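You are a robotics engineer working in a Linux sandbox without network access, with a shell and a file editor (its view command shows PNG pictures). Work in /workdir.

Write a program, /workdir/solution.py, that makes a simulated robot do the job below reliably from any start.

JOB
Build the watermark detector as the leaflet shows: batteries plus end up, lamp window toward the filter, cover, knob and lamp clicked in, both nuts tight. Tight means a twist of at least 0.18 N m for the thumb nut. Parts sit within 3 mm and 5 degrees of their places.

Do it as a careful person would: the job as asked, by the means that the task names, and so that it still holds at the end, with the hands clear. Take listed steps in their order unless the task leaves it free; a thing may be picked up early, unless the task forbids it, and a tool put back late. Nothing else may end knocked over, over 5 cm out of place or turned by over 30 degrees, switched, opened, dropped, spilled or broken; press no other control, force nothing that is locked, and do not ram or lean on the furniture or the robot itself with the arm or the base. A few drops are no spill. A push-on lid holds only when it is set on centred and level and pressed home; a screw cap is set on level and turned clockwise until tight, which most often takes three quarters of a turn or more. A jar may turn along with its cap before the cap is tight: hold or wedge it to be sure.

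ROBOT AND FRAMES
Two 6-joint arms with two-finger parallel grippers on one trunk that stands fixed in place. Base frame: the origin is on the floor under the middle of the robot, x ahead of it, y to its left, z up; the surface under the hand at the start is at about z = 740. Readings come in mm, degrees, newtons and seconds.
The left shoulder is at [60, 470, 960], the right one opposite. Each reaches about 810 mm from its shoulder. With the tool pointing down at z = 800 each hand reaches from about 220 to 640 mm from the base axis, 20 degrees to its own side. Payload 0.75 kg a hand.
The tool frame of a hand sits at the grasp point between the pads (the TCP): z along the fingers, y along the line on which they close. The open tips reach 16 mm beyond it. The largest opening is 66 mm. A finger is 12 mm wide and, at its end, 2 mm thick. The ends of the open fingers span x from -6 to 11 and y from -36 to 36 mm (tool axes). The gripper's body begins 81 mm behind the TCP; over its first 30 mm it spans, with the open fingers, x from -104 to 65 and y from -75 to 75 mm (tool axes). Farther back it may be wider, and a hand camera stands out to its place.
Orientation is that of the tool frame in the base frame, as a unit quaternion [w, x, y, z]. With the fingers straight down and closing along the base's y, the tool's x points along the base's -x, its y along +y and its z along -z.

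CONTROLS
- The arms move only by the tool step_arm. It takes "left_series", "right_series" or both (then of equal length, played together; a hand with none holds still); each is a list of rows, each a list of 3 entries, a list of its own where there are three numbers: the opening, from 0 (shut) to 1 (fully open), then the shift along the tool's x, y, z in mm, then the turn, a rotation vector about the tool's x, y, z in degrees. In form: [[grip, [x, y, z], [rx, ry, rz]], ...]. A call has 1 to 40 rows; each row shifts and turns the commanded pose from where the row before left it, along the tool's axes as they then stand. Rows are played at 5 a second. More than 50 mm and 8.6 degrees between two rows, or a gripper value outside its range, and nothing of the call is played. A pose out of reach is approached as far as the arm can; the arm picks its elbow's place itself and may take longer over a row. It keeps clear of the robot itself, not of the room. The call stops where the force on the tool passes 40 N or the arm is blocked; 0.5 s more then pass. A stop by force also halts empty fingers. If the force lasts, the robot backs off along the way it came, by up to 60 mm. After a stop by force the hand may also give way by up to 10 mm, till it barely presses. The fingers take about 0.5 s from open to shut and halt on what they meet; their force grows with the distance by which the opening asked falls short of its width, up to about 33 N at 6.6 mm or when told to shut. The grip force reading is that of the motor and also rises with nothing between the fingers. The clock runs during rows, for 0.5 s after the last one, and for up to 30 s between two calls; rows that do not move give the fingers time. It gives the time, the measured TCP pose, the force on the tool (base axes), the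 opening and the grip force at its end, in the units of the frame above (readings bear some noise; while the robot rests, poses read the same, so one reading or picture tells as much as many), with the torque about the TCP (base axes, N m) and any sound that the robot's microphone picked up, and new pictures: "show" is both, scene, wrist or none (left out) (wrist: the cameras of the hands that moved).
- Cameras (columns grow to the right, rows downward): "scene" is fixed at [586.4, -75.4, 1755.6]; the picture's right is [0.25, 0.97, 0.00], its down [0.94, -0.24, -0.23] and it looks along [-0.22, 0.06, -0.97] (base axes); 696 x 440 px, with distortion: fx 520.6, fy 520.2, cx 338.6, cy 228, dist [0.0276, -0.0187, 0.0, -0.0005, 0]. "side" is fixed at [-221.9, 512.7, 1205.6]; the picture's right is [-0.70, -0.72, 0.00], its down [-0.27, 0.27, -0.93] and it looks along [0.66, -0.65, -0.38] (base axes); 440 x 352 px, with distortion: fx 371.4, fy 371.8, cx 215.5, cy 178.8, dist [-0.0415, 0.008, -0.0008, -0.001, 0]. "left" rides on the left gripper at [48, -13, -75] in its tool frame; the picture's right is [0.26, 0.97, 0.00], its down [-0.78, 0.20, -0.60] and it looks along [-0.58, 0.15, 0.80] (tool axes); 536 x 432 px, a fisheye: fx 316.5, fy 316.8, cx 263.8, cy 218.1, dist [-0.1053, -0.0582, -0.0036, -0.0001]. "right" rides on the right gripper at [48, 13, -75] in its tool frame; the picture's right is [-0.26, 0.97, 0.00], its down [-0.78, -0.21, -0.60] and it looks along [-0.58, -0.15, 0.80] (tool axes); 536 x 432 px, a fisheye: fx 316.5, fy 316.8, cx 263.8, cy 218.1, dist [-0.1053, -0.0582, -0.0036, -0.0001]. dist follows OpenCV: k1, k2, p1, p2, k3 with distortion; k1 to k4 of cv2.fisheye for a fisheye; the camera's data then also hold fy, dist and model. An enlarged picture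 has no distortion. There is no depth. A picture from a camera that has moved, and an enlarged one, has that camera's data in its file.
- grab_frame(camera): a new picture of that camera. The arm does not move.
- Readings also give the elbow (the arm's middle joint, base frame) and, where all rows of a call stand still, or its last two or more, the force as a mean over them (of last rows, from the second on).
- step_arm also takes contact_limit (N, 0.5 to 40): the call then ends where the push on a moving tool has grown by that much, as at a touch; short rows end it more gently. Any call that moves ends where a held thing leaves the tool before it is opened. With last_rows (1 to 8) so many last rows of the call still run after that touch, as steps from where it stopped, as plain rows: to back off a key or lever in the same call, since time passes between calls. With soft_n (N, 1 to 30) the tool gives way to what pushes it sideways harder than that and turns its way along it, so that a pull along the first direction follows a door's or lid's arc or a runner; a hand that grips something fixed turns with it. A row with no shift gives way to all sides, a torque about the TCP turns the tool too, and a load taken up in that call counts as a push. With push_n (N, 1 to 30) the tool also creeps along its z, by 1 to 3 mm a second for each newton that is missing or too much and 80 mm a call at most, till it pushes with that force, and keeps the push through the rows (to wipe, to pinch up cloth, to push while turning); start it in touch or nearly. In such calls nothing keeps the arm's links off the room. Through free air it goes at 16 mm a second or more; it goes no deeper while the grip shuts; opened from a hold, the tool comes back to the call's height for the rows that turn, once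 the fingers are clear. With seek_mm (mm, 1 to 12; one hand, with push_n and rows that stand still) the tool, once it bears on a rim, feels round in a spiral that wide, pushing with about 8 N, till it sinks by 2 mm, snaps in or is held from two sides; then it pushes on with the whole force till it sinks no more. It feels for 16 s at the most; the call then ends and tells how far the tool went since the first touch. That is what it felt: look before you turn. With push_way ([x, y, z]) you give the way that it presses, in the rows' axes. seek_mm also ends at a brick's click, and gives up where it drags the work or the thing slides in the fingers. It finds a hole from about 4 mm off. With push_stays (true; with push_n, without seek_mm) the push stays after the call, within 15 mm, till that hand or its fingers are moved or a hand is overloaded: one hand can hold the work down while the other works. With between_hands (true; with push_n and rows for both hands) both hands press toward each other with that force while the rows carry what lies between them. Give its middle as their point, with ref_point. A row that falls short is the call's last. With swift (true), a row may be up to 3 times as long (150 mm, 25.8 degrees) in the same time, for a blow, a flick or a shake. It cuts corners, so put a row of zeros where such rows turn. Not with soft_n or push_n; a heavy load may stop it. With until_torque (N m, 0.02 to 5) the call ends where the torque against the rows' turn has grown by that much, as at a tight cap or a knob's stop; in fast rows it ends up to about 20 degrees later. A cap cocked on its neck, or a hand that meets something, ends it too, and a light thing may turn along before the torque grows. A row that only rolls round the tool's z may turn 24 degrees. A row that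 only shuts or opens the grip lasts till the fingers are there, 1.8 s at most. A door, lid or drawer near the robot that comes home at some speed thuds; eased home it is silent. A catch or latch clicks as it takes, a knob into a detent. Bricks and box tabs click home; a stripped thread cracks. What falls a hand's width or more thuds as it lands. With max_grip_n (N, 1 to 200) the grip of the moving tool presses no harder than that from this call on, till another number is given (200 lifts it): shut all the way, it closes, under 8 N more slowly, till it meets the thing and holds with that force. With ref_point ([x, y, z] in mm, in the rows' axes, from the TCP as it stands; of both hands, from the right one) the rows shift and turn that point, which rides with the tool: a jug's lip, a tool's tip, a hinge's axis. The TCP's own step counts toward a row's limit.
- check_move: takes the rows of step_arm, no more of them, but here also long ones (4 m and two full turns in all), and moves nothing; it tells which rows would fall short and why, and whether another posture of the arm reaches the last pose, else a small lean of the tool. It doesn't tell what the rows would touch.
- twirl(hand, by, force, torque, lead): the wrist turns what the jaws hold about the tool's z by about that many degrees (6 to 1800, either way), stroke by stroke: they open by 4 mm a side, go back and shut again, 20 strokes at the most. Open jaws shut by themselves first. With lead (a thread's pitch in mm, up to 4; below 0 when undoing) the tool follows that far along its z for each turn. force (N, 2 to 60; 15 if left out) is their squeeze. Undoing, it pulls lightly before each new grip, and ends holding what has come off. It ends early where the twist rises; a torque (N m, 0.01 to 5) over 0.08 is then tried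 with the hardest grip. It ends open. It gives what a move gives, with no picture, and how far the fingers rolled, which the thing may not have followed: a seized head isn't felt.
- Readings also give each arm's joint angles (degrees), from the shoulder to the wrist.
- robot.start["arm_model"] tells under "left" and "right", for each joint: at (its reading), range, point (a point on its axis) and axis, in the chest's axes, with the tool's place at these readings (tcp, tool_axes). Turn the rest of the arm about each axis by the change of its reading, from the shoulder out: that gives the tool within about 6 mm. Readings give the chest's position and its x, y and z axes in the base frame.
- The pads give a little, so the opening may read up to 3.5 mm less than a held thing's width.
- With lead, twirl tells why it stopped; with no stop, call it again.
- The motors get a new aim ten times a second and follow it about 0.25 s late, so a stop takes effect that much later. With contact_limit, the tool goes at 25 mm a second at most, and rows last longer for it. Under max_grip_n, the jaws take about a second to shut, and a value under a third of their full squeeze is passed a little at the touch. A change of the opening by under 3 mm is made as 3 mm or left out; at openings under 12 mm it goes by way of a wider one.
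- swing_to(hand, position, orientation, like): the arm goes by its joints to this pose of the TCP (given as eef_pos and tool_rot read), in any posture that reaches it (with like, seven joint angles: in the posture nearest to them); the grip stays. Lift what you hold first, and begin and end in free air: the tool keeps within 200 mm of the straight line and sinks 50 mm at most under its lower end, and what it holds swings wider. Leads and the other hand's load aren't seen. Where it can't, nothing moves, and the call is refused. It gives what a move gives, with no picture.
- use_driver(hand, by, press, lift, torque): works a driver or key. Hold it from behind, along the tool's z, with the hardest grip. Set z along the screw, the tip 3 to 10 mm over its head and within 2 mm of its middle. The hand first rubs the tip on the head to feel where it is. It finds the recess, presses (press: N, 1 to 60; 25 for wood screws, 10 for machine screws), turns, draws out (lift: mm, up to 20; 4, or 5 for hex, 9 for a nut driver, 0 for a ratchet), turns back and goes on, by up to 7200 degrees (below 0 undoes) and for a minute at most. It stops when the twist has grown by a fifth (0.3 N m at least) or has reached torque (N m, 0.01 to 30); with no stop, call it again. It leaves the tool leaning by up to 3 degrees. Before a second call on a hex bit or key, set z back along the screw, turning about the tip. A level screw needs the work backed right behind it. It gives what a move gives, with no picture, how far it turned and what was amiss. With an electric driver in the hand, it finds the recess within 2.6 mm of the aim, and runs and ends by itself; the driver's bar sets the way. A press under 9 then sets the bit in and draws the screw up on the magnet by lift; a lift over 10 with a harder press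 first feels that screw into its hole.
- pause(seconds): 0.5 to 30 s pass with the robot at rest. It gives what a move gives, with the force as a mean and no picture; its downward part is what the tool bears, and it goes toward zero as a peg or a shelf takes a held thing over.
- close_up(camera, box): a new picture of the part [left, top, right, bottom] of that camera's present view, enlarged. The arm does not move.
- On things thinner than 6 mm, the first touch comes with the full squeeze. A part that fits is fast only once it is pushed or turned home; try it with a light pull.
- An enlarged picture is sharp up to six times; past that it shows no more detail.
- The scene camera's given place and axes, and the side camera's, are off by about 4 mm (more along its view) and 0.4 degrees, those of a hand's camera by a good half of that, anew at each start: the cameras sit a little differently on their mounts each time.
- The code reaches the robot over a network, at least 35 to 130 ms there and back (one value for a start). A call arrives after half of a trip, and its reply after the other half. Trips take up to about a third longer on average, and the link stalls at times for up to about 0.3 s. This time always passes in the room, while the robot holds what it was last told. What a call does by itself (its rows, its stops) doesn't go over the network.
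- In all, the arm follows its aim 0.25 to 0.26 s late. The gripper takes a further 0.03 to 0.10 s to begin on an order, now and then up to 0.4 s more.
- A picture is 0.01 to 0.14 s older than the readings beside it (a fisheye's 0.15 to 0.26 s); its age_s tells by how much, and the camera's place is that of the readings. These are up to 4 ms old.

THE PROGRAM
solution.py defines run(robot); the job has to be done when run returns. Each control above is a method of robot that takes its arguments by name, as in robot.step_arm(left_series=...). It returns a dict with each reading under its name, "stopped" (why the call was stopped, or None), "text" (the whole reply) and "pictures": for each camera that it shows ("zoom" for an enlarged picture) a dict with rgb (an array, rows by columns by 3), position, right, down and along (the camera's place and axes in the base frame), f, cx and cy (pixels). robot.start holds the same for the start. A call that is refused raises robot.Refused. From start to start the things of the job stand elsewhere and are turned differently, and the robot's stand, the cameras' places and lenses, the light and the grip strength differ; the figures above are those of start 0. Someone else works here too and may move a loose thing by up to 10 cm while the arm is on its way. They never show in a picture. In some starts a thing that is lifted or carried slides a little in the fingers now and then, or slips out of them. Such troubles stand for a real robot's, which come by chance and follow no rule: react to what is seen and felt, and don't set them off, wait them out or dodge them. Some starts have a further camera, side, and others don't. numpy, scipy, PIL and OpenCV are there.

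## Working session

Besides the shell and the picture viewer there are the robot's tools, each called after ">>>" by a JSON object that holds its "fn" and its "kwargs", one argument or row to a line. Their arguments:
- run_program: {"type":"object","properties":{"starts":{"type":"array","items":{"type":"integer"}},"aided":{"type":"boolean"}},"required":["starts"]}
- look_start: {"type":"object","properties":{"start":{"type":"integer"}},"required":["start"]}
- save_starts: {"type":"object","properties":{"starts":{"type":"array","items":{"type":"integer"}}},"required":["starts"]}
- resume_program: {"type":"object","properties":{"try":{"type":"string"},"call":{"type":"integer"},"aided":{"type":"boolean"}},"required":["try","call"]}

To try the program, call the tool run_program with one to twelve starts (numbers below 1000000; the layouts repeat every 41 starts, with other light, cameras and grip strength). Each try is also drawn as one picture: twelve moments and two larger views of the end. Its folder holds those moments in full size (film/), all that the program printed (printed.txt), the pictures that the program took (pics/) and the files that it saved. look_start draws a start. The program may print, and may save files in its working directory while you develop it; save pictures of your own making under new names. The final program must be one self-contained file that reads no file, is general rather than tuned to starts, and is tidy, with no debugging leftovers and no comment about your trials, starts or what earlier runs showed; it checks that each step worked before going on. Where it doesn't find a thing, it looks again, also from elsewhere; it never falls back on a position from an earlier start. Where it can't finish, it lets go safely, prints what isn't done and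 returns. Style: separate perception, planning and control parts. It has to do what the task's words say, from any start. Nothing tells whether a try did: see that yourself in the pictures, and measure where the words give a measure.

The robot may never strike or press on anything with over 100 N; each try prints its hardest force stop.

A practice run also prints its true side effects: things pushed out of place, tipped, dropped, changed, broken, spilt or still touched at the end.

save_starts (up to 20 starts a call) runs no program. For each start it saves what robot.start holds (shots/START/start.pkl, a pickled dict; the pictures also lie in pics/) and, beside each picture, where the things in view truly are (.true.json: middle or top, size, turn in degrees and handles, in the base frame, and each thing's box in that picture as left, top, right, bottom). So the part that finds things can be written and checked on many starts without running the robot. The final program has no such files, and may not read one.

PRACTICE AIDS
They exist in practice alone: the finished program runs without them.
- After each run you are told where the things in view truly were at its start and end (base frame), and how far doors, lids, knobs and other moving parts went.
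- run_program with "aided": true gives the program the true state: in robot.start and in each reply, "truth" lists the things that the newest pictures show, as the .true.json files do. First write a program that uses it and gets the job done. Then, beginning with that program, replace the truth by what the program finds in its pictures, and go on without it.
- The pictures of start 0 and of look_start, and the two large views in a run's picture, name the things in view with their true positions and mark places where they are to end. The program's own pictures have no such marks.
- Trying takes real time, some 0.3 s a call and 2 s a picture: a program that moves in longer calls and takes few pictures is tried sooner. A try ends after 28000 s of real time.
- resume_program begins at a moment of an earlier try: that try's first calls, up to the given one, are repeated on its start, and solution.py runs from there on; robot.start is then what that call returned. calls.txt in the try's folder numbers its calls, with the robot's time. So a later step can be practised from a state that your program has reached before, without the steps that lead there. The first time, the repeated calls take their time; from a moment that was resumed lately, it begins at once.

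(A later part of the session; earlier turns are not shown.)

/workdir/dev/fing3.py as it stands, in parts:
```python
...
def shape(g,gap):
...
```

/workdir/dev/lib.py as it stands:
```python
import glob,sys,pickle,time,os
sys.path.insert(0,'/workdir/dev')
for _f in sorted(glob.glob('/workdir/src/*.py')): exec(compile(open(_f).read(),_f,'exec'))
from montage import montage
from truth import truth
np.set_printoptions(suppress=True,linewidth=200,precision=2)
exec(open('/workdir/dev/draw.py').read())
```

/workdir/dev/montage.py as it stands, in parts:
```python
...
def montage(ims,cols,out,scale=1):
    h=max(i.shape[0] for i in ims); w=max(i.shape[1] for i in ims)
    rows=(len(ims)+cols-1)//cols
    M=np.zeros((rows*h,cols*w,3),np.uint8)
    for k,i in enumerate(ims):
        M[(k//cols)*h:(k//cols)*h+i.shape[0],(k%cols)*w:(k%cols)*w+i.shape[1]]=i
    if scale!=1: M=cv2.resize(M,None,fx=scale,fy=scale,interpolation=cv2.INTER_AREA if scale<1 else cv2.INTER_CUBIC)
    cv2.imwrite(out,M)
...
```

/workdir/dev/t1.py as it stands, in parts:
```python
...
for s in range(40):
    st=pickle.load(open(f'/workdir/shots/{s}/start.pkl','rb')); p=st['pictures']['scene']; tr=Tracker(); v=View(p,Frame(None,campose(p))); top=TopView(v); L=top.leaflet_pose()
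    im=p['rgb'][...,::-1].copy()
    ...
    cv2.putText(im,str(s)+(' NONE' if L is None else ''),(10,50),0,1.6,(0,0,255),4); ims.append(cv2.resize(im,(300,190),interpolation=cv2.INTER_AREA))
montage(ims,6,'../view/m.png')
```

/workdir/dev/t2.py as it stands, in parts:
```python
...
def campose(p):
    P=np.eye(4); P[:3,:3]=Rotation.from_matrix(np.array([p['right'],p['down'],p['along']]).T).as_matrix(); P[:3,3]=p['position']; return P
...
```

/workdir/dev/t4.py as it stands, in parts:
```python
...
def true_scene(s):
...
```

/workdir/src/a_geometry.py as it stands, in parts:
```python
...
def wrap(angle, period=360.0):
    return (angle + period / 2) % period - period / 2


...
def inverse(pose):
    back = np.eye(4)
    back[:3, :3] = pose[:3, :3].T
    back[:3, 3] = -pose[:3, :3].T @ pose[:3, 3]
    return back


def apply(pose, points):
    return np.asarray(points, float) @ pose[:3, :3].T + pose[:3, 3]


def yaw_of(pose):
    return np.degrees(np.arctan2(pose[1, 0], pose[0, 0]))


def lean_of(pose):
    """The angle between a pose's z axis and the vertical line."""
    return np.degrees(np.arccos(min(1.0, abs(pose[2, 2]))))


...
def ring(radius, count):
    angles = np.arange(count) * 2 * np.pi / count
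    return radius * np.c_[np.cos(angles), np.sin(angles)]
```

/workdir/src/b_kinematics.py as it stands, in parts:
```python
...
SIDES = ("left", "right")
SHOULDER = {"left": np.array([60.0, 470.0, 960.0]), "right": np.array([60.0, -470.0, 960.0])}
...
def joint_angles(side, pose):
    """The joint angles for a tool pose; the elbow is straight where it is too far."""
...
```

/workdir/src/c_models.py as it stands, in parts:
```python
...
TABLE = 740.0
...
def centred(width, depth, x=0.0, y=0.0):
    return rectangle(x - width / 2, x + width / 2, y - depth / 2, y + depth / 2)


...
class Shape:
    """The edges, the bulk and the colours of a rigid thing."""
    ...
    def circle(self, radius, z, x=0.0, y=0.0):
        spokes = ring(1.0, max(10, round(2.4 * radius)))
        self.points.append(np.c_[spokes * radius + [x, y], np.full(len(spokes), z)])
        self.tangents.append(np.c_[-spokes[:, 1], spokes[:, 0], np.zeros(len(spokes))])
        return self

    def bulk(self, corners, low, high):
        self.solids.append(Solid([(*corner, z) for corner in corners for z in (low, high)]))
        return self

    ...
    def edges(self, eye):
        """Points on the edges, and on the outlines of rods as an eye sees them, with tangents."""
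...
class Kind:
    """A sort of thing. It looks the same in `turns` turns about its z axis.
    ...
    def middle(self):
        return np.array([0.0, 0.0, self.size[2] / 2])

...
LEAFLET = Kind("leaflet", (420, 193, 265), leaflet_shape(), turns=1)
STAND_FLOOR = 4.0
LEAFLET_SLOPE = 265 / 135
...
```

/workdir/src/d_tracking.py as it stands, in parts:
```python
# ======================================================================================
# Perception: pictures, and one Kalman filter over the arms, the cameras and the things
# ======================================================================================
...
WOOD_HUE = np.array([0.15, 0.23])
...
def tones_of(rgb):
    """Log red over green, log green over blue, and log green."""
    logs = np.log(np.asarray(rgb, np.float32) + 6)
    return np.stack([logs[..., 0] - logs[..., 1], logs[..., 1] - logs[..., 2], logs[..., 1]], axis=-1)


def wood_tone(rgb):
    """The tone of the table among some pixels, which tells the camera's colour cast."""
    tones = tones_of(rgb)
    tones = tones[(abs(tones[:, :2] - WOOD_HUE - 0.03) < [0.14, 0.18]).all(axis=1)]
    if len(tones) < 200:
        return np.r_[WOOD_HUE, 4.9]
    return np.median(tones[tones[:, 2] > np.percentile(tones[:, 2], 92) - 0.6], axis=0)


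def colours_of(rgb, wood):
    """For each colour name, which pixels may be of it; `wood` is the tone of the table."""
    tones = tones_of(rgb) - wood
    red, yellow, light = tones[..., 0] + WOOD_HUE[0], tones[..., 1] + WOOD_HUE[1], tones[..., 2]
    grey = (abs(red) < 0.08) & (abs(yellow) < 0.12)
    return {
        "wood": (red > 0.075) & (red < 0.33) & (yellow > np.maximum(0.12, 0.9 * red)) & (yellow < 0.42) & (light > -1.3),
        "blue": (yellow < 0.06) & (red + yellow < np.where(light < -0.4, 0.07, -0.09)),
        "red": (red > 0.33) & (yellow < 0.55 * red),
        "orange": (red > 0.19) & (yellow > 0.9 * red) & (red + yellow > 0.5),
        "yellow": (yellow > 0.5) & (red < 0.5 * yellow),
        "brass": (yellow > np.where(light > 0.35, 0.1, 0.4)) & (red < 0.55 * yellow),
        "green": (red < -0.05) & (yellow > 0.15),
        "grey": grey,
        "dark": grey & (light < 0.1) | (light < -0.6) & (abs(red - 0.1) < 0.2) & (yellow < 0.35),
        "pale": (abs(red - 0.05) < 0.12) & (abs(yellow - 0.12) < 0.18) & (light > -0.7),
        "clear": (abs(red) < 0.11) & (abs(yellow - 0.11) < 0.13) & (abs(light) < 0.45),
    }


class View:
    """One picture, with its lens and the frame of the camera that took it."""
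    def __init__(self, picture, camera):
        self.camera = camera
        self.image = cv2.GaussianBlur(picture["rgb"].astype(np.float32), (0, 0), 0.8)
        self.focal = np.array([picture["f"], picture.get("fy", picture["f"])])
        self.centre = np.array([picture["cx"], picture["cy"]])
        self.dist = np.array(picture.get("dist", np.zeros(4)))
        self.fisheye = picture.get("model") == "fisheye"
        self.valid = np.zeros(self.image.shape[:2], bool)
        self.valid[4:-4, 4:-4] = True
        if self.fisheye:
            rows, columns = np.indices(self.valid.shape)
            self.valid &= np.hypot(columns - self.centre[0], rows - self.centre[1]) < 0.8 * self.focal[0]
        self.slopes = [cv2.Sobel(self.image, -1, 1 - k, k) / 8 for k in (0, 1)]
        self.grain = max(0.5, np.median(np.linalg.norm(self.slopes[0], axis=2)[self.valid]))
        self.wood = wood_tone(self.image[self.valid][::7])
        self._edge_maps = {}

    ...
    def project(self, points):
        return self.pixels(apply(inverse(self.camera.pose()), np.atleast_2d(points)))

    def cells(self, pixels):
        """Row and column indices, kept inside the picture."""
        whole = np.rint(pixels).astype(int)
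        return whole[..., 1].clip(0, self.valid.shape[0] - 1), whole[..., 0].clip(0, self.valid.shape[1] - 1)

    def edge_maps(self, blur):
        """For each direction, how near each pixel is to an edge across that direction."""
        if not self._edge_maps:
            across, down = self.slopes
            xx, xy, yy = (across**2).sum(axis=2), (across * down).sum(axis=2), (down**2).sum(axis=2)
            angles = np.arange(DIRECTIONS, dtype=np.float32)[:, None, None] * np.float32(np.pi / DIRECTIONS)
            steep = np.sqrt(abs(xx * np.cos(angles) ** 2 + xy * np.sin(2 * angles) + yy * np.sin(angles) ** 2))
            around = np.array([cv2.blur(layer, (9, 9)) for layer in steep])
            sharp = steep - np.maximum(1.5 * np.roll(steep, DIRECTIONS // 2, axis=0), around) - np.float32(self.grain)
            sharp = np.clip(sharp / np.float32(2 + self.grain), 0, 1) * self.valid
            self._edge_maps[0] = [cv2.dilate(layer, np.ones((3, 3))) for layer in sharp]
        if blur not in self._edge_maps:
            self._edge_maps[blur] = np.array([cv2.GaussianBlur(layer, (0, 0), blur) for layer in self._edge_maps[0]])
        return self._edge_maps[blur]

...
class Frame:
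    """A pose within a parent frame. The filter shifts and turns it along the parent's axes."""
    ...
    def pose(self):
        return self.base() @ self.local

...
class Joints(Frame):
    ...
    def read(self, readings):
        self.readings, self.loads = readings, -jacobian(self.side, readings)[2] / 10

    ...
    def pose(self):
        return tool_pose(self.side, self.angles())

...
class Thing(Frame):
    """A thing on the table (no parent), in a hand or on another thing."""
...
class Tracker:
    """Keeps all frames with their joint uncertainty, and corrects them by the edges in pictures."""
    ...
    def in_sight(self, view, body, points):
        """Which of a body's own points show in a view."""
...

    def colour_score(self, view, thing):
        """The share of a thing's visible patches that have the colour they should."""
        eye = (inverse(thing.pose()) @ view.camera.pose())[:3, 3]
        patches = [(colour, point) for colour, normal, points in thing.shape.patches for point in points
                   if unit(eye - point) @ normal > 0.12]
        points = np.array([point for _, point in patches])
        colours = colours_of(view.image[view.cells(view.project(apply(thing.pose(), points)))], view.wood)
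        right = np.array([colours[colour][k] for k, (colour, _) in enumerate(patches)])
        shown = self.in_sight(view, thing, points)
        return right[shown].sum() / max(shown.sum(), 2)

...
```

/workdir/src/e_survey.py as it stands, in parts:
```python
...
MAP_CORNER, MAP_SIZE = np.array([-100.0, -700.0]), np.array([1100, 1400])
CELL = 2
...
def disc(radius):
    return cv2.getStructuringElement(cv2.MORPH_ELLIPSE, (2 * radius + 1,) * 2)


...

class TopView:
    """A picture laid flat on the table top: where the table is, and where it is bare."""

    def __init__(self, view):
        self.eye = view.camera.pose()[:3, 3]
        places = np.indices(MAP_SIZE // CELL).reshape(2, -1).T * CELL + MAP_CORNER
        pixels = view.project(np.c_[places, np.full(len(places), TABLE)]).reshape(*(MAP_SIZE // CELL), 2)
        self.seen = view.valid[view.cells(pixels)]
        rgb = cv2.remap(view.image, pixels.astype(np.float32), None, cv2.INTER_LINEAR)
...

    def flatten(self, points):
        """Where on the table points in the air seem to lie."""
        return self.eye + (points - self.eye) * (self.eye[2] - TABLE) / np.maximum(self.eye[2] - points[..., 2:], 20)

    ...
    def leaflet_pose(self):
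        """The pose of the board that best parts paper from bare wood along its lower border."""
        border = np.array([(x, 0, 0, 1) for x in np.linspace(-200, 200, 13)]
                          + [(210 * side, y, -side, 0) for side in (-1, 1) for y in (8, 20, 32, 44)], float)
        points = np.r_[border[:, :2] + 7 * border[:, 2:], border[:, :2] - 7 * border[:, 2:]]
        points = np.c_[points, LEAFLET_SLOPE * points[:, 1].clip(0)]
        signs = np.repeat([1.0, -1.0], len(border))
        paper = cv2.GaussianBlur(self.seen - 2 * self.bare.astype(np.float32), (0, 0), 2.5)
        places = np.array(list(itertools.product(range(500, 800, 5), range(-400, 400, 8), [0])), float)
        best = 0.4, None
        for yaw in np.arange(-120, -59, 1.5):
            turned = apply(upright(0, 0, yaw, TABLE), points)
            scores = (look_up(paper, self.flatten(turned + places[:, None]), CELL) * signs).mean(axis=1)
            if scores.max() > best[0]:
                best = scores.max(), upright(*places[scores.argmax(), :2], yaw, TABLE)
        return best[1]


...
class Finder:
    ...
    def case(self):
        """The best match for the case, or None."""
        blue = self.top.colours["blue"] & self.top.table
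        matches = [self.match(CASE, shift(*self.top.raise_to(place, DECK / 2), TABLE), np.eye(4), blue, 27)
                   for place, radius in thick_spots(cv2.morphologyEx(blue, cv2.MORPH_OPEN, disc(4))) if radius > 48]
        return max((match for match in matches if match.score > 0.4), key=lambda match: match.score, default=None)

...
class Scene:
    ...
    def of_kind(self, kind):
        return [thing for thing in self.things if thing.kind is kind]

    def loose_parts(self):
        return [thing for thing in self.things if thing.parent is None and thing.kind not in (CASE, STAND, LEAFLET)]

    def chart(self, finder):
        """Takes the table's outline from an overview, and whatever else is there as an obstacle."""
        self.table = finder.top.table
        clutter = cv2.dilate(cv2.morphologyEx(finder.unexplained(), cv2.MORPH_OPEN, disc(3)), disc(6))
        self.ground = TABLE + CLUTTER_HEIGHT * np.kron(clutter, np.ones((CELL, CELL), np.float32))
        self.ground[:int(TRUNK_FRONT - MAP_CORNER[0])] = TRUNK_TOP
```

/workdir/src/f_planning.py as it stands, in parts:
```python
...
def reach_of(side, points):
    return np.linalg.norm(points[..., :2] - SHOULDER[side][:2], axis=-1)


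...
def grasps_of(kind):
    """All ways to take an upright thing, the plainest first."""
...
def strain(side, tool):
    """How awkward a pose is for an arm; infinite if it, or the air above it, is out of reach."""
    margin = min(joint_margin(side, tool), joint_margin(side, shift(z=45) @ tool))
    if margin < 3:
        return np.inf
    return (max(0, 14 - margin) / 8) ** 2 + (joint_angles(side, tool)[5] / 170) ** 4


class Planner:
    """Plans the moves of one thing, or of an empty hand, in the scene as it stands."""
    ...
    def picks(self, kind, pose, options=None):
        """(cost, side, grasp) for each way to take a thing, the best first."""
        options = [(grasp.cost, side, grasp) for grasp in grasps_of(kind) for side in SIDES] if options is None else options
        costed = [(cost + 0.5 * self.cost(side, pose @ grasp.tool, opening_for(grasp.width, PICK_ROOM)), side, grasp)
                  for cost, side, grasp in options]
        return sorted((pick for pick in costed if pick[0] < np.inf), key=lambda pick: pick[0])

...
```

View /workdir/view/m.png

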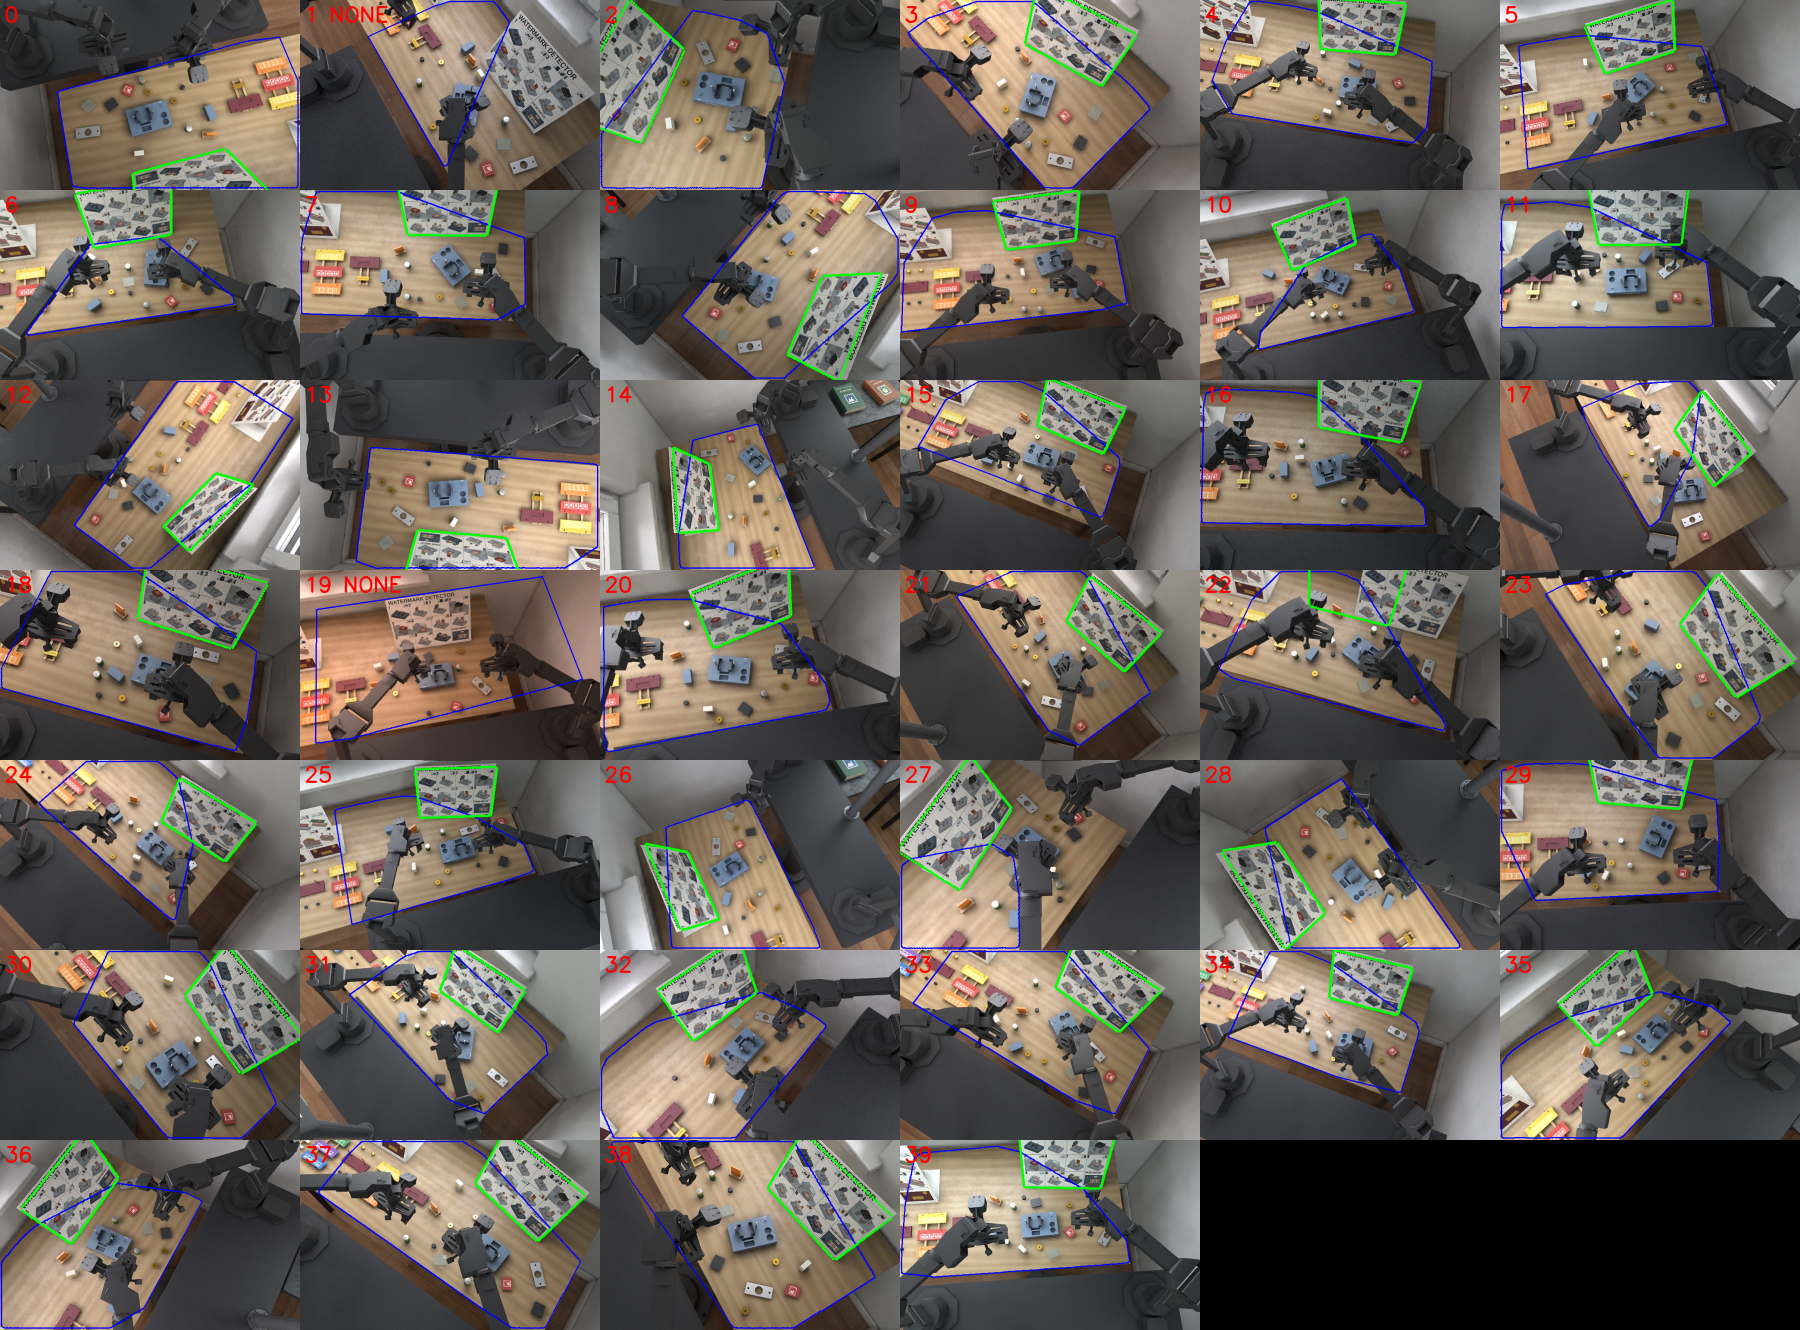

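```bash
cd /workdir && python3 - <<'E'
p='/workdir/src/d_tracking.py'; s=open(p).read()
a=s.index('def wood_tone'); b=s.index('def colours_of')
s=s[:a]+s[b:]
s=s.replace("        self.wood = wood_tone(self.image[self.valid][::7])\n","")
s=s.replace('''    def colour_score(self, view, thing):''','''    def wood_near(self, view, point):
        """The tone of the bare table round a point, which tells the colour of the light there."""
        around = np.concatenate([ring(radius, 24) for radius in np.geomspace(25, 300, 16)]) + point[:2]
        around = np.c_[around, np.full(len(around), TABLE)]
        around = around[self.in_sight(view, Thing(TABLE_TOP, None, np.eye(4)), around)][:90]
        return np.median(tones_of(view.colours_at(around)), axis=0) if len(around) else np.r_[WOOD_HUE, 4.9]

    def colour_score(self, view, thing):''')
s=s.replace('''colours_of(view.image[view.cells(view.project(apply(thing.pose(), points)))], view.wood)''','''colours_of(view.colours_at(apply(thing.pose(), points)), self.wood_near(view, thing.middle()))''')
s=s.replace('''    def edge_maps(self''','''    def colours_at(self, points):
        return self.image[self.cells(self.project(points))]

    def edge_maps(self''')
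open(p,'w').write(s)
p='/workdir/src/c_models.py'; s=open(p).read()
s=s.replace('''STAND_FLOOR =''','''TABLE_TOP = Kind("table", (2000, 2000, TABLE), Shape().bulk(centred(2000, 2000), 0, TABLE))
STAND_FLOOR =''')
open(p,'w').write(s)
p='/workdir/src/e_survey.py'; s=open(p).read()
a=s.index('class TopView:'); b=s.index('    def flatten')
s=s[:a]+'''def table_edge(tones, seen, first, last):
    """The row between two rows of a top view at which the table begins."""
    steps = (tones[4:] - tones[:-4])[first:last]
    known = (seen[4:] & seen[:-4])[first:last]
    jumps = [np.linalg.norm(np.median(step[ok], axis=0) * [3, 3, 1]) if ok.sum() > 30 else 0 for step, ok in zip(steps, known)]
    strong = np.flatnonzero(np.array(jumps) > max(0.2, 0.5 * max(jumps)))
    return first + (strong[-1] + 2 if len(strong) else 0)


def wood_field(tones, usable):
    """The smooth run of the wood's tone over a top view."""
    x, y = np.meshgrid(np.linspace(-1, 1, tones.shape[0]).clip(-0.5, 0.45), np.linspace(-1, 1, tones.shape[1]).clip(-0.8, 0.8), indexing="ij")
    terms = np.stack([x**i * y**k for i in range(3) for k in range(5 - i)], axis=-1)
    some = usable & (np.indices(usable.shape) % 4 == 0).all(axis=0)
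    misses = tones[some] - np.median(tones[some], axis=0)
    for scale in (0.3, 0.2, 0.15, 0.1, 0.07, 0.05, 0.04):
        weights = 1 / (1 + ((misses * [1, 1, 0.3] / scale) ** 2).sum(axis=1, keepdims=True))
        factors = np.linalg.lstsq(terms[some] * weights, tones[some] * weights, rcond=1e-3)[0]
        misses = tones[some] - terms[some] @ factors
    return terms @ factors


class TopView:
    """A picture laid flat on the table top: where the table is, and where it is bare."""

    def __init__(self, view, table=None):
        self.eye = view.camera.pose()[:3, 3]
        x, y = np.indices(MAP_SIZE // CELL) * CELL + MAP_CORNER[:, None, None]
        pixels = view.project(np.c_[x.ravel(), y.ravel(), np.full(x.size, TABLE)]).reshape(*x.shape, 2)
        self.seen = view.valid[view.cells(pixels)]
        rgb = cv2.remap(view.image, pixels.astype(np.float32), None, cv2.INTER_LINEAR)
        tones, self.table = tones_of(rgb), table
        if table is None:
            self.table = np.zeros(x.shape, np.uint8)
            near = table_edge(tones, self.seen & (abs(y) < 400), 110, 215)
            right = table_edge(tones.transpose(1, 0, 2), (self.seen & (x > x[near, 0]) & (x < 700)).T, 0, 200)
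            self.table[near:, right:] = x[near:, right:] < 800
        self.colours = colours_of(rgb, wood_field(tones, self.seen & (self.table > 0) & (x < 640)))
        contrast = tones - tones_of(cv2.medianBlur(rgb.astype(np.uint8), 25))
        black = (contrast[..., 2] < -0.35) & (contrast[..., :2].sum(axis=2) < -0.03)
        self.bare = cv2.morphologyEx(self.table & self.colours["wood"] & self.seen & ~black, cv2.MORPH_OPEN, disc(1))

'''+s[b:]
s=s.replace("self.seen - 2 * self.bare","self.seen * self.table - 2 * self.bare")
s=s.replace("self.table = finder.top.table\n","self.table = finder.top.table & finder.top.seen\n")
open(p,'w').write(s)
E
cd dev; cat > t5.py <<'E'
from t2 import *
ims=[]
for s in [int(a) for a in sys.argv[1:]] or range(40):
    st=pickle.load(open(f'/workdir/shots/{s}/start.pkl','rb')); p=st['pictures']['scene']; tr=Tracker(); v=View(p,Frame(None,campose(p))); top=TopView(v); L=top.leaflet_pose()
    x,y=np.indices(MAP_SIZE//CELL)*CELL+MAP_CORNER[:,None,None]; px=v.project(np.c_[x.ravel(),y.ravel(),np.full(x.size,TABLE)]).reshape(*x.shape,2)
    im=cv2.remap(p['rgb'][...,::-1].copy(),px.astype(np.float32),None,cv2.INTER_LINEAR)
    cv2.drawContours(im,cv2.findContours(top.bare,1,2)[0],-1,(0,0,255),1); cv2.drawContours(im,cv2.findContours(top.table,1,2)[0],-1,(255,0,0),2)
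    if L is not None:
        for u in top.flatten(apply(L,LEAFLET.shape.edges(np.zeros(3))[0])): cv2.circle(im,tuple(((u[:2]-MAP_CORNER)/2).astype(int)[::-1]),2,(0,255,0),-1)
    im=im[120:470,30:670]; cv2.putText(im,str(s)+(' NONE' if L is None else ''),(10,50),0,1.4,(0,255,255),3); ims.append(cv2.resize(im,(352,192),interpolation=cv2.INTER_AREA))
montage(ims,5,'../view/m.png')
E
python3 t5.py
```

```text
(no output)
```

View /workdir/view/m.png

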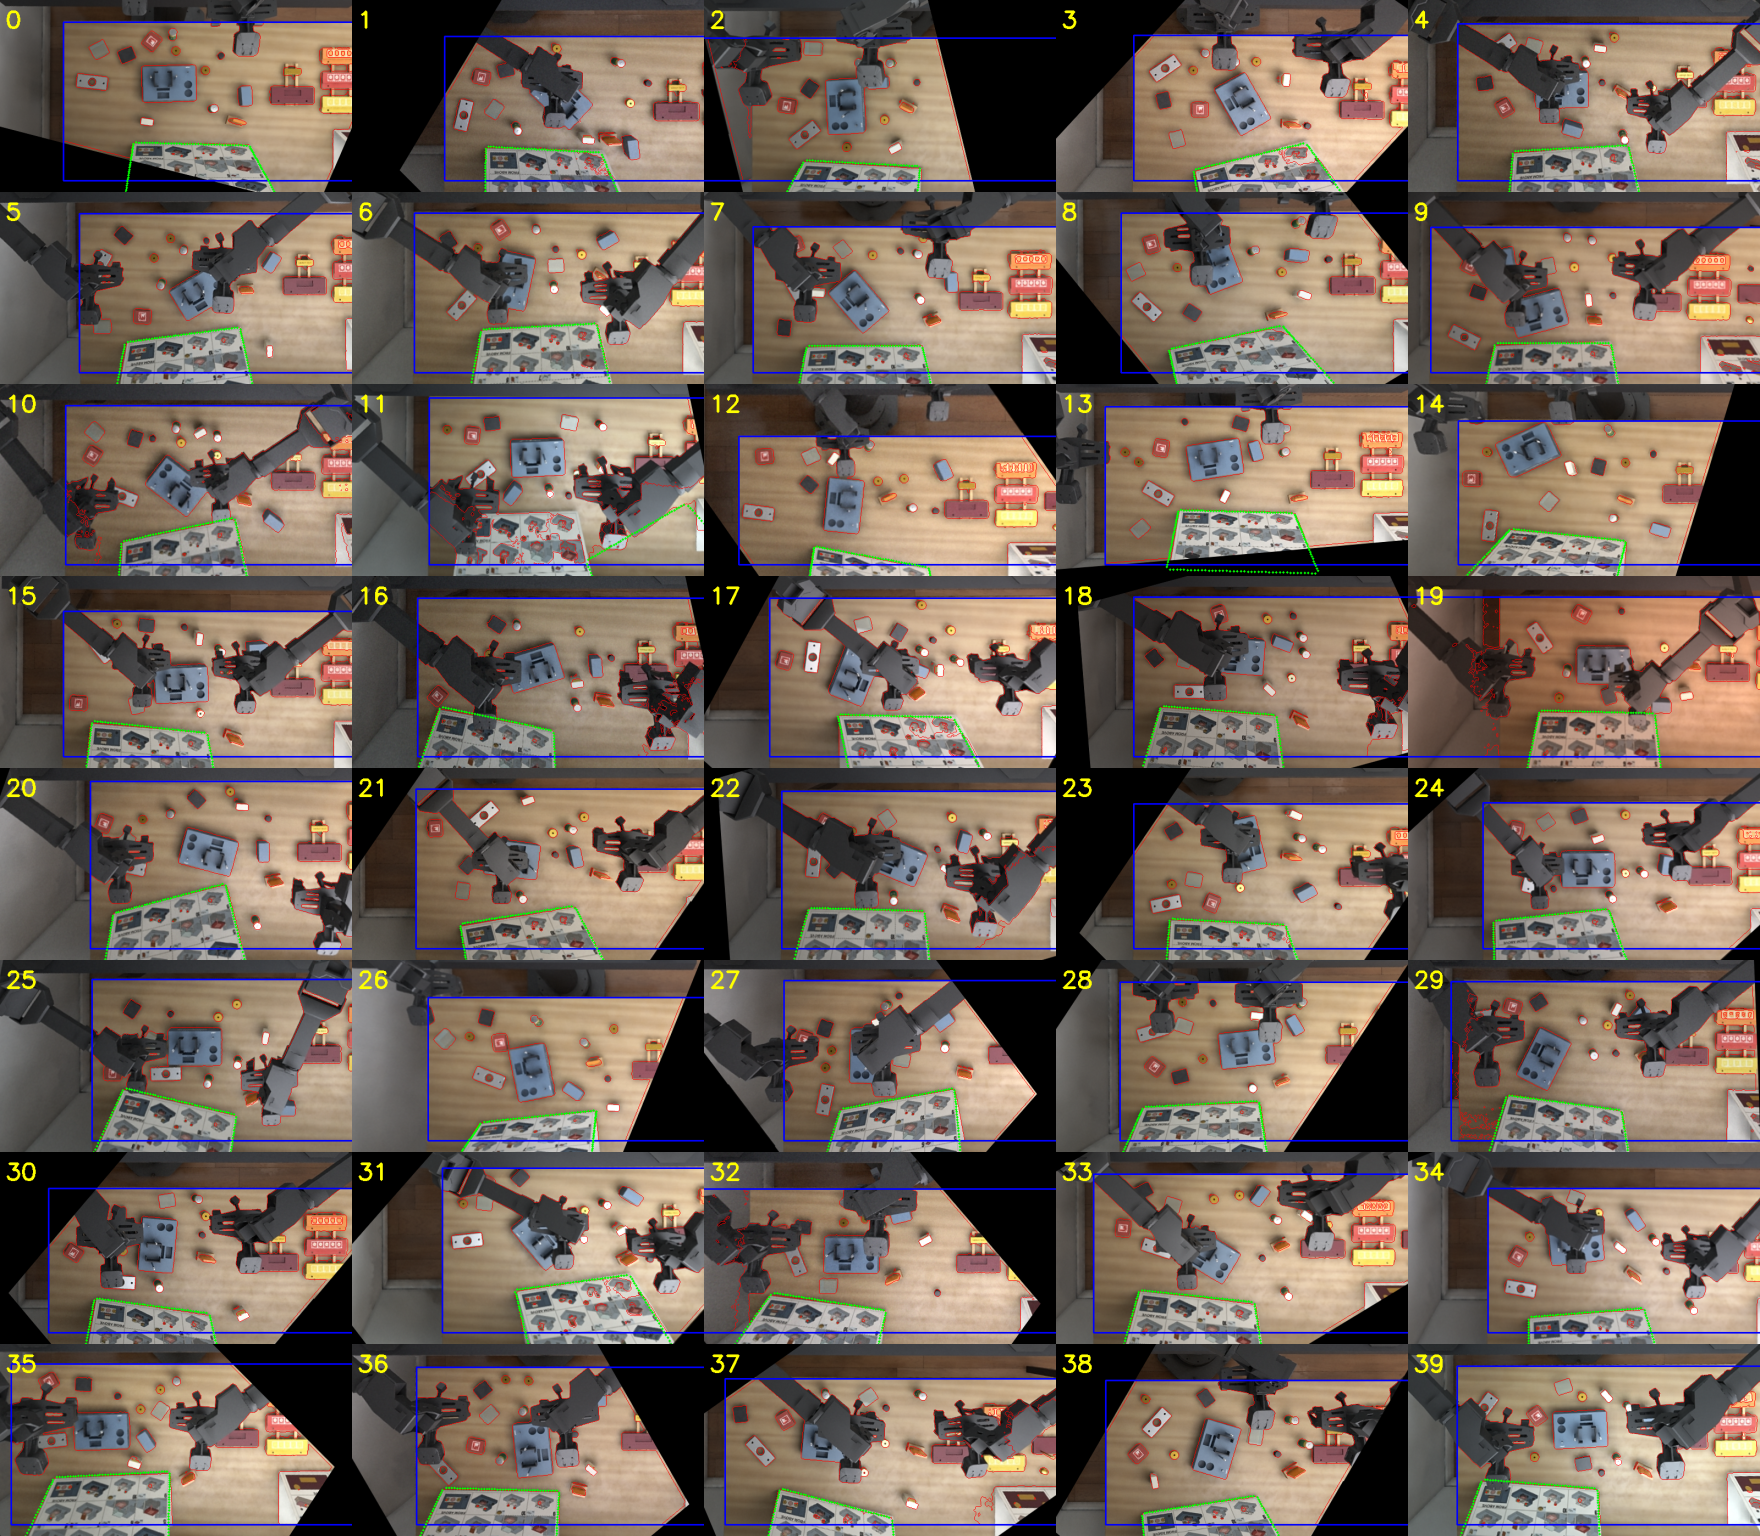

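```bash
cd /workdir && sed -i 's/max(0.2, 0.5 \* max(jumps))/max(0.1, 0.5 * max(jumps))/' src/e_survey.py && cd dev && sed -i "/leaflet err/d" t4.py && OMP_NUM_THREADS=1 OPENBLAS_NUM_THREADS=1 python3 t4.py 14 17 $(seq 19 39)
```

```text
14: batt:R10 batt:L20R knob:LR cove:FAIL plat:LR carr:R bloc:R10R filt:L10R10 lamp:R brid:R10 nut:R nut:LR  n=6 5s
17: slide [-30. -20.] (r 0 w17) batt:L20 batt:LR knob:LR cove:LR plat:LR carr:R bloc:R filt:L10R lamp:LR brid:R nut:LR nut:LR  n=8 5s
19: slide [-30.  20.] (l 0 w17) batt:L batt:R10L knob:L cove:L plat:FAIL carr:L bloc:R20 filt:L10 lamp:L brid:R20 nut:L nut:R20L  n=2 4s
20: slide [-10.  20.] (l 0 w17) batt:L batt:L40L knob:L cove:L plat:L10 carr:RL bloc:RL filt:L10 lamp:L brid:RL nut:RL nut:L10L  n=6 5s
21: slide [-110.   20.] clear bridge (r 0 w17) batt:L20 batt:R40R knob:LR cove:LR plat:R carr:R bloc:R filt:L10 lamp:R brid:R nut:LR nut:L10L  n=5 6s
22: slide [-120.  -10.] clear block (l 0 w17) batt:L batt:L30L knob:L cove:L plat:R carr:R bloc:L filt:L10 lamp:L brid:R nut:L nut:R  n=1 5s
23: slide [-20.  30.] (l 0 w17) batt:L batt:L knob:L10 cove:L plat:R20 carr:FAIL bloc:R20 filt:L10 lamp:L brid:R10L20 nut:RL nut:FAIL  n=2 17s
24: slide [-160.   10.] clear plate clear lamp (l 10 w17) batt:L batt:L20 knob:R20 cove:L plat:L carr:R bloc:R filt:L10 lamp:L brid:R nut:L nut:L  n=0 3s
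25: slide [-10.  40.] clear battery (l 0 w17) batt:L batt:L10 knob:L cove:FAIL plat:RL carr:RL bloc:R10L filt:L10 lamp:L brid:R20L nut:L nut:L10L  n=5 4s
26: slide [-140.   80.] clear battery (l 20 w17) batt:L batt:L knob:L cove:FAIL plat:RL carr:RL10 bloc:RL10 filt:L lamp:L10 brid:R10L10 nut:L nut:RL  n=5 4s
27: slide [-160.   10.] clear battery clear lamp (r 20 w17) batt:L10 batt:L10 knob:L cove:L10 plat:R carr:R bloc:L10 filt:LR10 lamp:L10 brid:R20 nut:R nut:R  n=1 4s
28: slide [-150.  -40.] clear lamp clear knob (l 0 w17) batt:L batt:L30L knob:R cove:L plat:R carr:R bloc:R filt:L10 lamp:L brid:R nut:R nut:R  n=1 4s
29: slide [-40. -10.] (r 0 w17) batt:R batt:R20 knob:LR cove:LR plat:R carr:R bloc:R filt:LR10 lamp:LR brid:R nut:LR nut:LR  n=6 5s
30: slide [-80. -10.] clear block (r 0 w17) batt:L batt:R30R knob:L20 cove:L plat:R carr:R bloc:R filt:L20 lamp:FAIL brid:R20 nut:R nut:LR  n=2 4s
31: slide [-10.  40.] clear battery (l 10 w17) batt:L batt:L knob:L cove:L plat:R20L carr:R10L bloc:RL filt:L10 lamp:L brid:RL nut:L nut:RL  n=5 4s
32: slide [ -10. -120.] clear plate clear bridge (r 10 w17) batt:R batt:R10 knob:L20R cove:LR plat:R10 carr:R bloc:R30R filt:L30R10 lamp:LR brid:R nut:R nut:R  n=5 3s
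33: slide [-160.  110.] clear nut clear nut clear cover (r 0 w53) batt:L batt:L20 knob:L10 cove:L plat:R carr:R bloc:R filt:L lamp:L brid:R nut:R nut:R  n=0 3s
34: slide [-90.  10.] clear plate clear block clear nut (r 10 w17) batt:L batt:L10 knob:L cove:L plat:R carr:R bloc:R filt:L10R10 lamp:LR10 brid:R20 nut:L nut:R  n=2 4s
35: batt:R batt:LR knob:R cove:R plat:R carr:R bloc:R filt:L40R10 lamp:R10 brid:R nut:R nut:R  n=2 4s
36: slide [-120.   50.] clear battery (l 20 w17) batt:R10 batt:R10 knob:L cove:L plat:RL10 carr:R20 bloc:R20 filt:L20 lamp:L brid:R20 nut:L nut:L  n=1 3s
37: slide [-30. -10.] (r 0 w17) batt:R batt:R20 knob:R cove:R plat:R carr:R10 bloc:R filt:LR lamp:L50R brid:R nut:L20R nut:FAIL  n=3 3s
38: slide [-110.  -40.] clear plate (r 20 w17) batt:LR batt:LR knob:LR cove:LR10 plat:R carr:R bloc:L20 filt:L10R10 lamp:R brid:R nut:R nut:R  n=5 6s
39: slide [ -10. -120.] clear carrier (r 10 w17) batt:LR batt:L10R knob:L30R cove:LR plat:FAIL carr:R bloc:R filt:L10R lamp:R10 brid:R nut:R nut:R  n=5 4s
```

```bash
cd /workdir/dev && cat > t1.py <<'E'
from t4 import *
for s in range(40):
    sc=true_scene(s)
    for p in sc.loose_parts():
        pl=Planner(sc,p); pk=pl.picks(p.kind,p.pose())
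        if len(pk)<2:
            side=min(SIDES,key=lambda a:reach_of(a,p.middle())); d=p.middle()-SHOULDER[side]; L=sc.of_kind(LEAFLET)[0].pose()
            ok=[g for g in grasps_of(p.kind) if strain(side,p.pose()@g.tool)<np.inf]
            print(s,p.kind.name,len(pk),p.middle()[:2],side,'r %.0f'%reach_of(side,p.middle()),'yaw-az %.0f'%wrap(yaw_of(p.pose())-np.degrees(np.arctan2(d[1],d[0])),180),'in leaflet',apply(inverse(L),p.middle())[:2],'in case',apply(inverse(sc.case.pose()),p.middle())[:2].round(),'reachable',len(ok),sorted({round(lean_of(g.tool)) for g in ok}))
E
python3 t1.py
```

```text
1 battery cover 1 [658. 350.] left r 610 yaw-az -71 in leaflet [-292.18  -42.35] in case [296.  41.] reachable 10 [10, 20, 30, 40, 50, 60]
1 plug-in lamp 1 [623. 190.] left r 629 yaw-az -68 in leaflet [-130.57  -68.93] in case [156. -42.] reachable 9 [10, 20, 30, 40, 50, 60]
2 thumb nut 0 [561.  19.] left r 674 yaw-az -56 in leaflet [ -73.78 -178.11] in case [ -57. -131.] reachable 27 [30, 40, 50, 60]
2 thumb nut 1 [ 659. -115.] right r 696 yaw-az -21 in leaflet [ 54.91 -73.23] in case [-148.    8.] reachable 12 [40, 50, 60]
2 plug-in lamp 0 [651.  63.] left r 718 yaw-az -27 in leaflet [-122.43  -90.53] in case [-149. -170.] reachable 1 [60]
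4 battery cover 1 [590. -40.] right r 682 yaw-az -56 in leaflet [-12.7  -89.46] in case [-35. 142.] reachable 4 [40, 50, 60]
5 plug-in lamp 1 [707. 329.] left r 662 yaw-az 11 in leaflet [-296.26   86.41] in case [-103.  299.] reachable 7 [20, 30, 40, 60]
11 battery cover 0 [534. -52.] right r 632 yaw-az 12 in leaflet [ 311.52 -348.44] in case [ 96. 123.] reachable 0 []
14 battery cover 0 [662. 278.] left r 632 yaw-az 1 in leaflet [-329.24  -62.76] in case [ 305. -453.] reachable 0 []
15 orange filter 1 [712. 201.] left r 705 yaw-az -87 in leaflet [-297.67   -9.17] in case [-177.  201.] reachable 1 [40]
20 battery 1 [681. 288.] left r 647 yaw-az 46 in leaflet [-284.29  144.5 ] in case [ 228. -197.] reachable 46 [20, 30, 40, 50, 60]
23 stamp carrier 0 [630. -72.] right r 695 yaw-az -57 in leaflet [ 59.59 -66.97] in case [ 182. -157.] reachable 0 []
23 thumb nut 0 [574.  31.] left r 676 yaw-az -0 in leaflet [ -40.34 -128.29] in case [151. -44.] reachable 21 [30, 40, 50, 60]
25 pressure bridge 1 [558. -38.] right r 659 yaw-az 51 in leaflet [ 75.15 -81.71] in case [108. 103.] reachable 8 [20, 30, 40, 50, 60]
25 battery cover 0 [675. 393.] left r 620 yaw-az 5 in leaflet [-371.25  -68.56] in case [-323.  220.] reachable 0 []
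26 battery cover 0 [611. 179.] left r 623 yaw-az -7 in leaflet [-148.59  -83.93] in case [ -96. -132.] reachable 0 []
30 plug-in lamp 0 [714. 231.] left r 696 yaw-az -45 in leaflet [-318.1   -27.76] in case [217. 316.] reachable 0 []
37 plug-in lamp 1 [695. 104.] left r 733 yaw-az -77 in leaflet [-248.53  -92.48] in case [-302.  178.] reachable 1 [50]
39 anvil plate 0 [570.   0.] left r 694 yaw-az -37 in leaflet [-153.23  -92.31] in case [   7. -127.] reachable 0 []
39 dimmer knob 0 [603.  64.] left r 678 yaw-az -83 in leaflet [-219.62  -64.43] in case [  69. -163.] reachable 27 [30, 40, 50, 60]
```

```bash
cd /workdir/dev && cat > t6.py <<'E'
from t4 import *
sc=true_scene(23); p=sc.of_kind(CARRIER)[0]
for g in grasps_of(CARRIER):
    if lean_of(g.tool)>35: print(g.width,round(lean_of(g.tool)),joint_angles('right',p.pose()@g.tool))
E
python3 t6.py; python3 -c "
import pickle;s=pickle.load(open('/workdir/shots/0/start.pkl','rb'))
for j in s['arm_model']['right']['joints']: print(j)"
```

```text
44 40 [  26.71   82.18   11.23   31.44  112.2  -125.9 ]
44 40 [  45.46   83.45   11.23  -38.61   72.06 -104.63]
44 40 [ 45.01  82.95  11.23 -38.43  72.17  74.67]
44 40 [ 26.41  82.56  11.23  31.24 112.03  53.62]
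54 40 [ 40.04  82.04  11.23 -20.71 121.55 146.68]
54 40 [ 27.55  69.63  39.88  36.74  44.2  118.69]
54 40 [ 27.88  70.52  36.96  35.39  45.66 -59.25]
54 40 [ 40.22  82.4   11.23 -20.52 121.27 -32.97]
44 50 [  25.28   83.94   11.23   39.33  117.37 -124.52]
44 50 [ 47.24  85.34  11.23 -49.7   69.92  81.5 ]
54 50 [ 40.89  83.69  11.23 -26.54 128.63 144.47]
54 50 [ 26.18  67.32  48.87  57.55  37.26 -81.28]
44 60 [  24.16   85.94   11.23   47.57  122.19 -122.26]
44 60 [ 49.11  88.14  11.23 -61.35  69.02  88.85]
54 60 [ 41.55  85.57  11.23 -33.25 135.29 141.04]
54 60 [  24.69   67.57   54.9    81.99   36.86 -105.26]Traceback (most recent call last):
  File "<string>", line 3, in <module>
    for j in s['arm_model']['right']['joints']: print(j)
             ~~~~~~~~~~~~~~~~~~~~~~~^^^^^^^^^^
KeyError: 'joints'
```

```bash
cd /workdir/dev && python3 -c "
import pickle;s=pickle.load(open('/workdir/shots/0/start.pkl','rb'))
print(s['arm_model']['right'])"; grep -rh -i "short\|limit" ../runs/00[6-9]*/printed.txt ../runs/*/out.txt | cut -c1-260 | sort | uniq | head -12
```

```text
{'at': [59.86, 11.27, 0.0, 71.02, -0.03, 98.42, 59.75], 'range': [[-175.0, 175.0], [-104.0, 70.0], [0.0, 0.0], [2.0, 178.0], [-175.0, 175.0], [-105.0, 126.0], [-175.0, 175.0]], 'point': [[60.0, -470.0, -48.1], [60.0, -470.0, 0.0], [60.0, -470.0, 0.0], [118.8, -368.8, 282.6], [218.3, -197.4, 309.4], [268.0, -111.7, 322.8], [267.4, -112.8, 218.1]], 'axis': [[0.0, 0.0, 1.0], [-0.8648, 0.5021, 0.0], [0.0, 0.0, 0.0], [-0.8648, 0.5021, 0.0], [0.4975, 0.857, 0.1342], [-0.8648, 0.5021, -0.0004], [-0.0058, -0.0109, -0.9999]], 'slides': [False, False, False, False, False, False, False], 'tcp': [266.9, -113.9, 123.1], 'tool_axes': [[-1.0, -0.0011, 0.005], [-0.0011, 0.9999, -0.0109], [-0.005, -0.0109, -0.9999]]}
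STOP stopped in row 11 (right hand): the force on the tool passed its limit at 40 N (the readings are from after the stop); the commanded pose is now the measured one
STOP stopped in row 2 (right hand): the force on the tool passed its limit at 40 N (the readings are from after the stop); the commanded pose is now the measured one
STOP stopped in row 3 (left hand): the force on the tool passed its limit at 45 N (the readings are from after the stop); the commanded pose is now the measured one
STOP stopped in row 3 (right hand): the force on the tool passed its limit at 41 N (the readings are from after the stop); the commanded pose is now the measured one
STOP stopped in row 3 (right hand): the force on the tool passed its limit at 43 N (the readings are from after the stop); the commanded pose is now the measured one
STOP stopped in row 4 (left hand): the force on the tool passed its limit at 41 N (the readings are from after the stop); the commanded pose is now the measured one
STOP stopped in row 8 (left hand): the force on the tool passed its limit at 41 N (the readings are from after the stop); the commanded pose is now the measured one
STOP stopped in row 8 (left hand): the force on the tool passed its limit at 42 N (the readings are from after the stop); the commanded pose is now the measured one
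stopped in row 8 (left hand): the force on the tool passed its limit at 41 N (the readings are from after the stop); the commanded pose is now the measured one
stopped in row 8 (left hand): the force on the tool passed its limit at 42 N (the readings are from after the stop); the commanded pose is now the measured one
```

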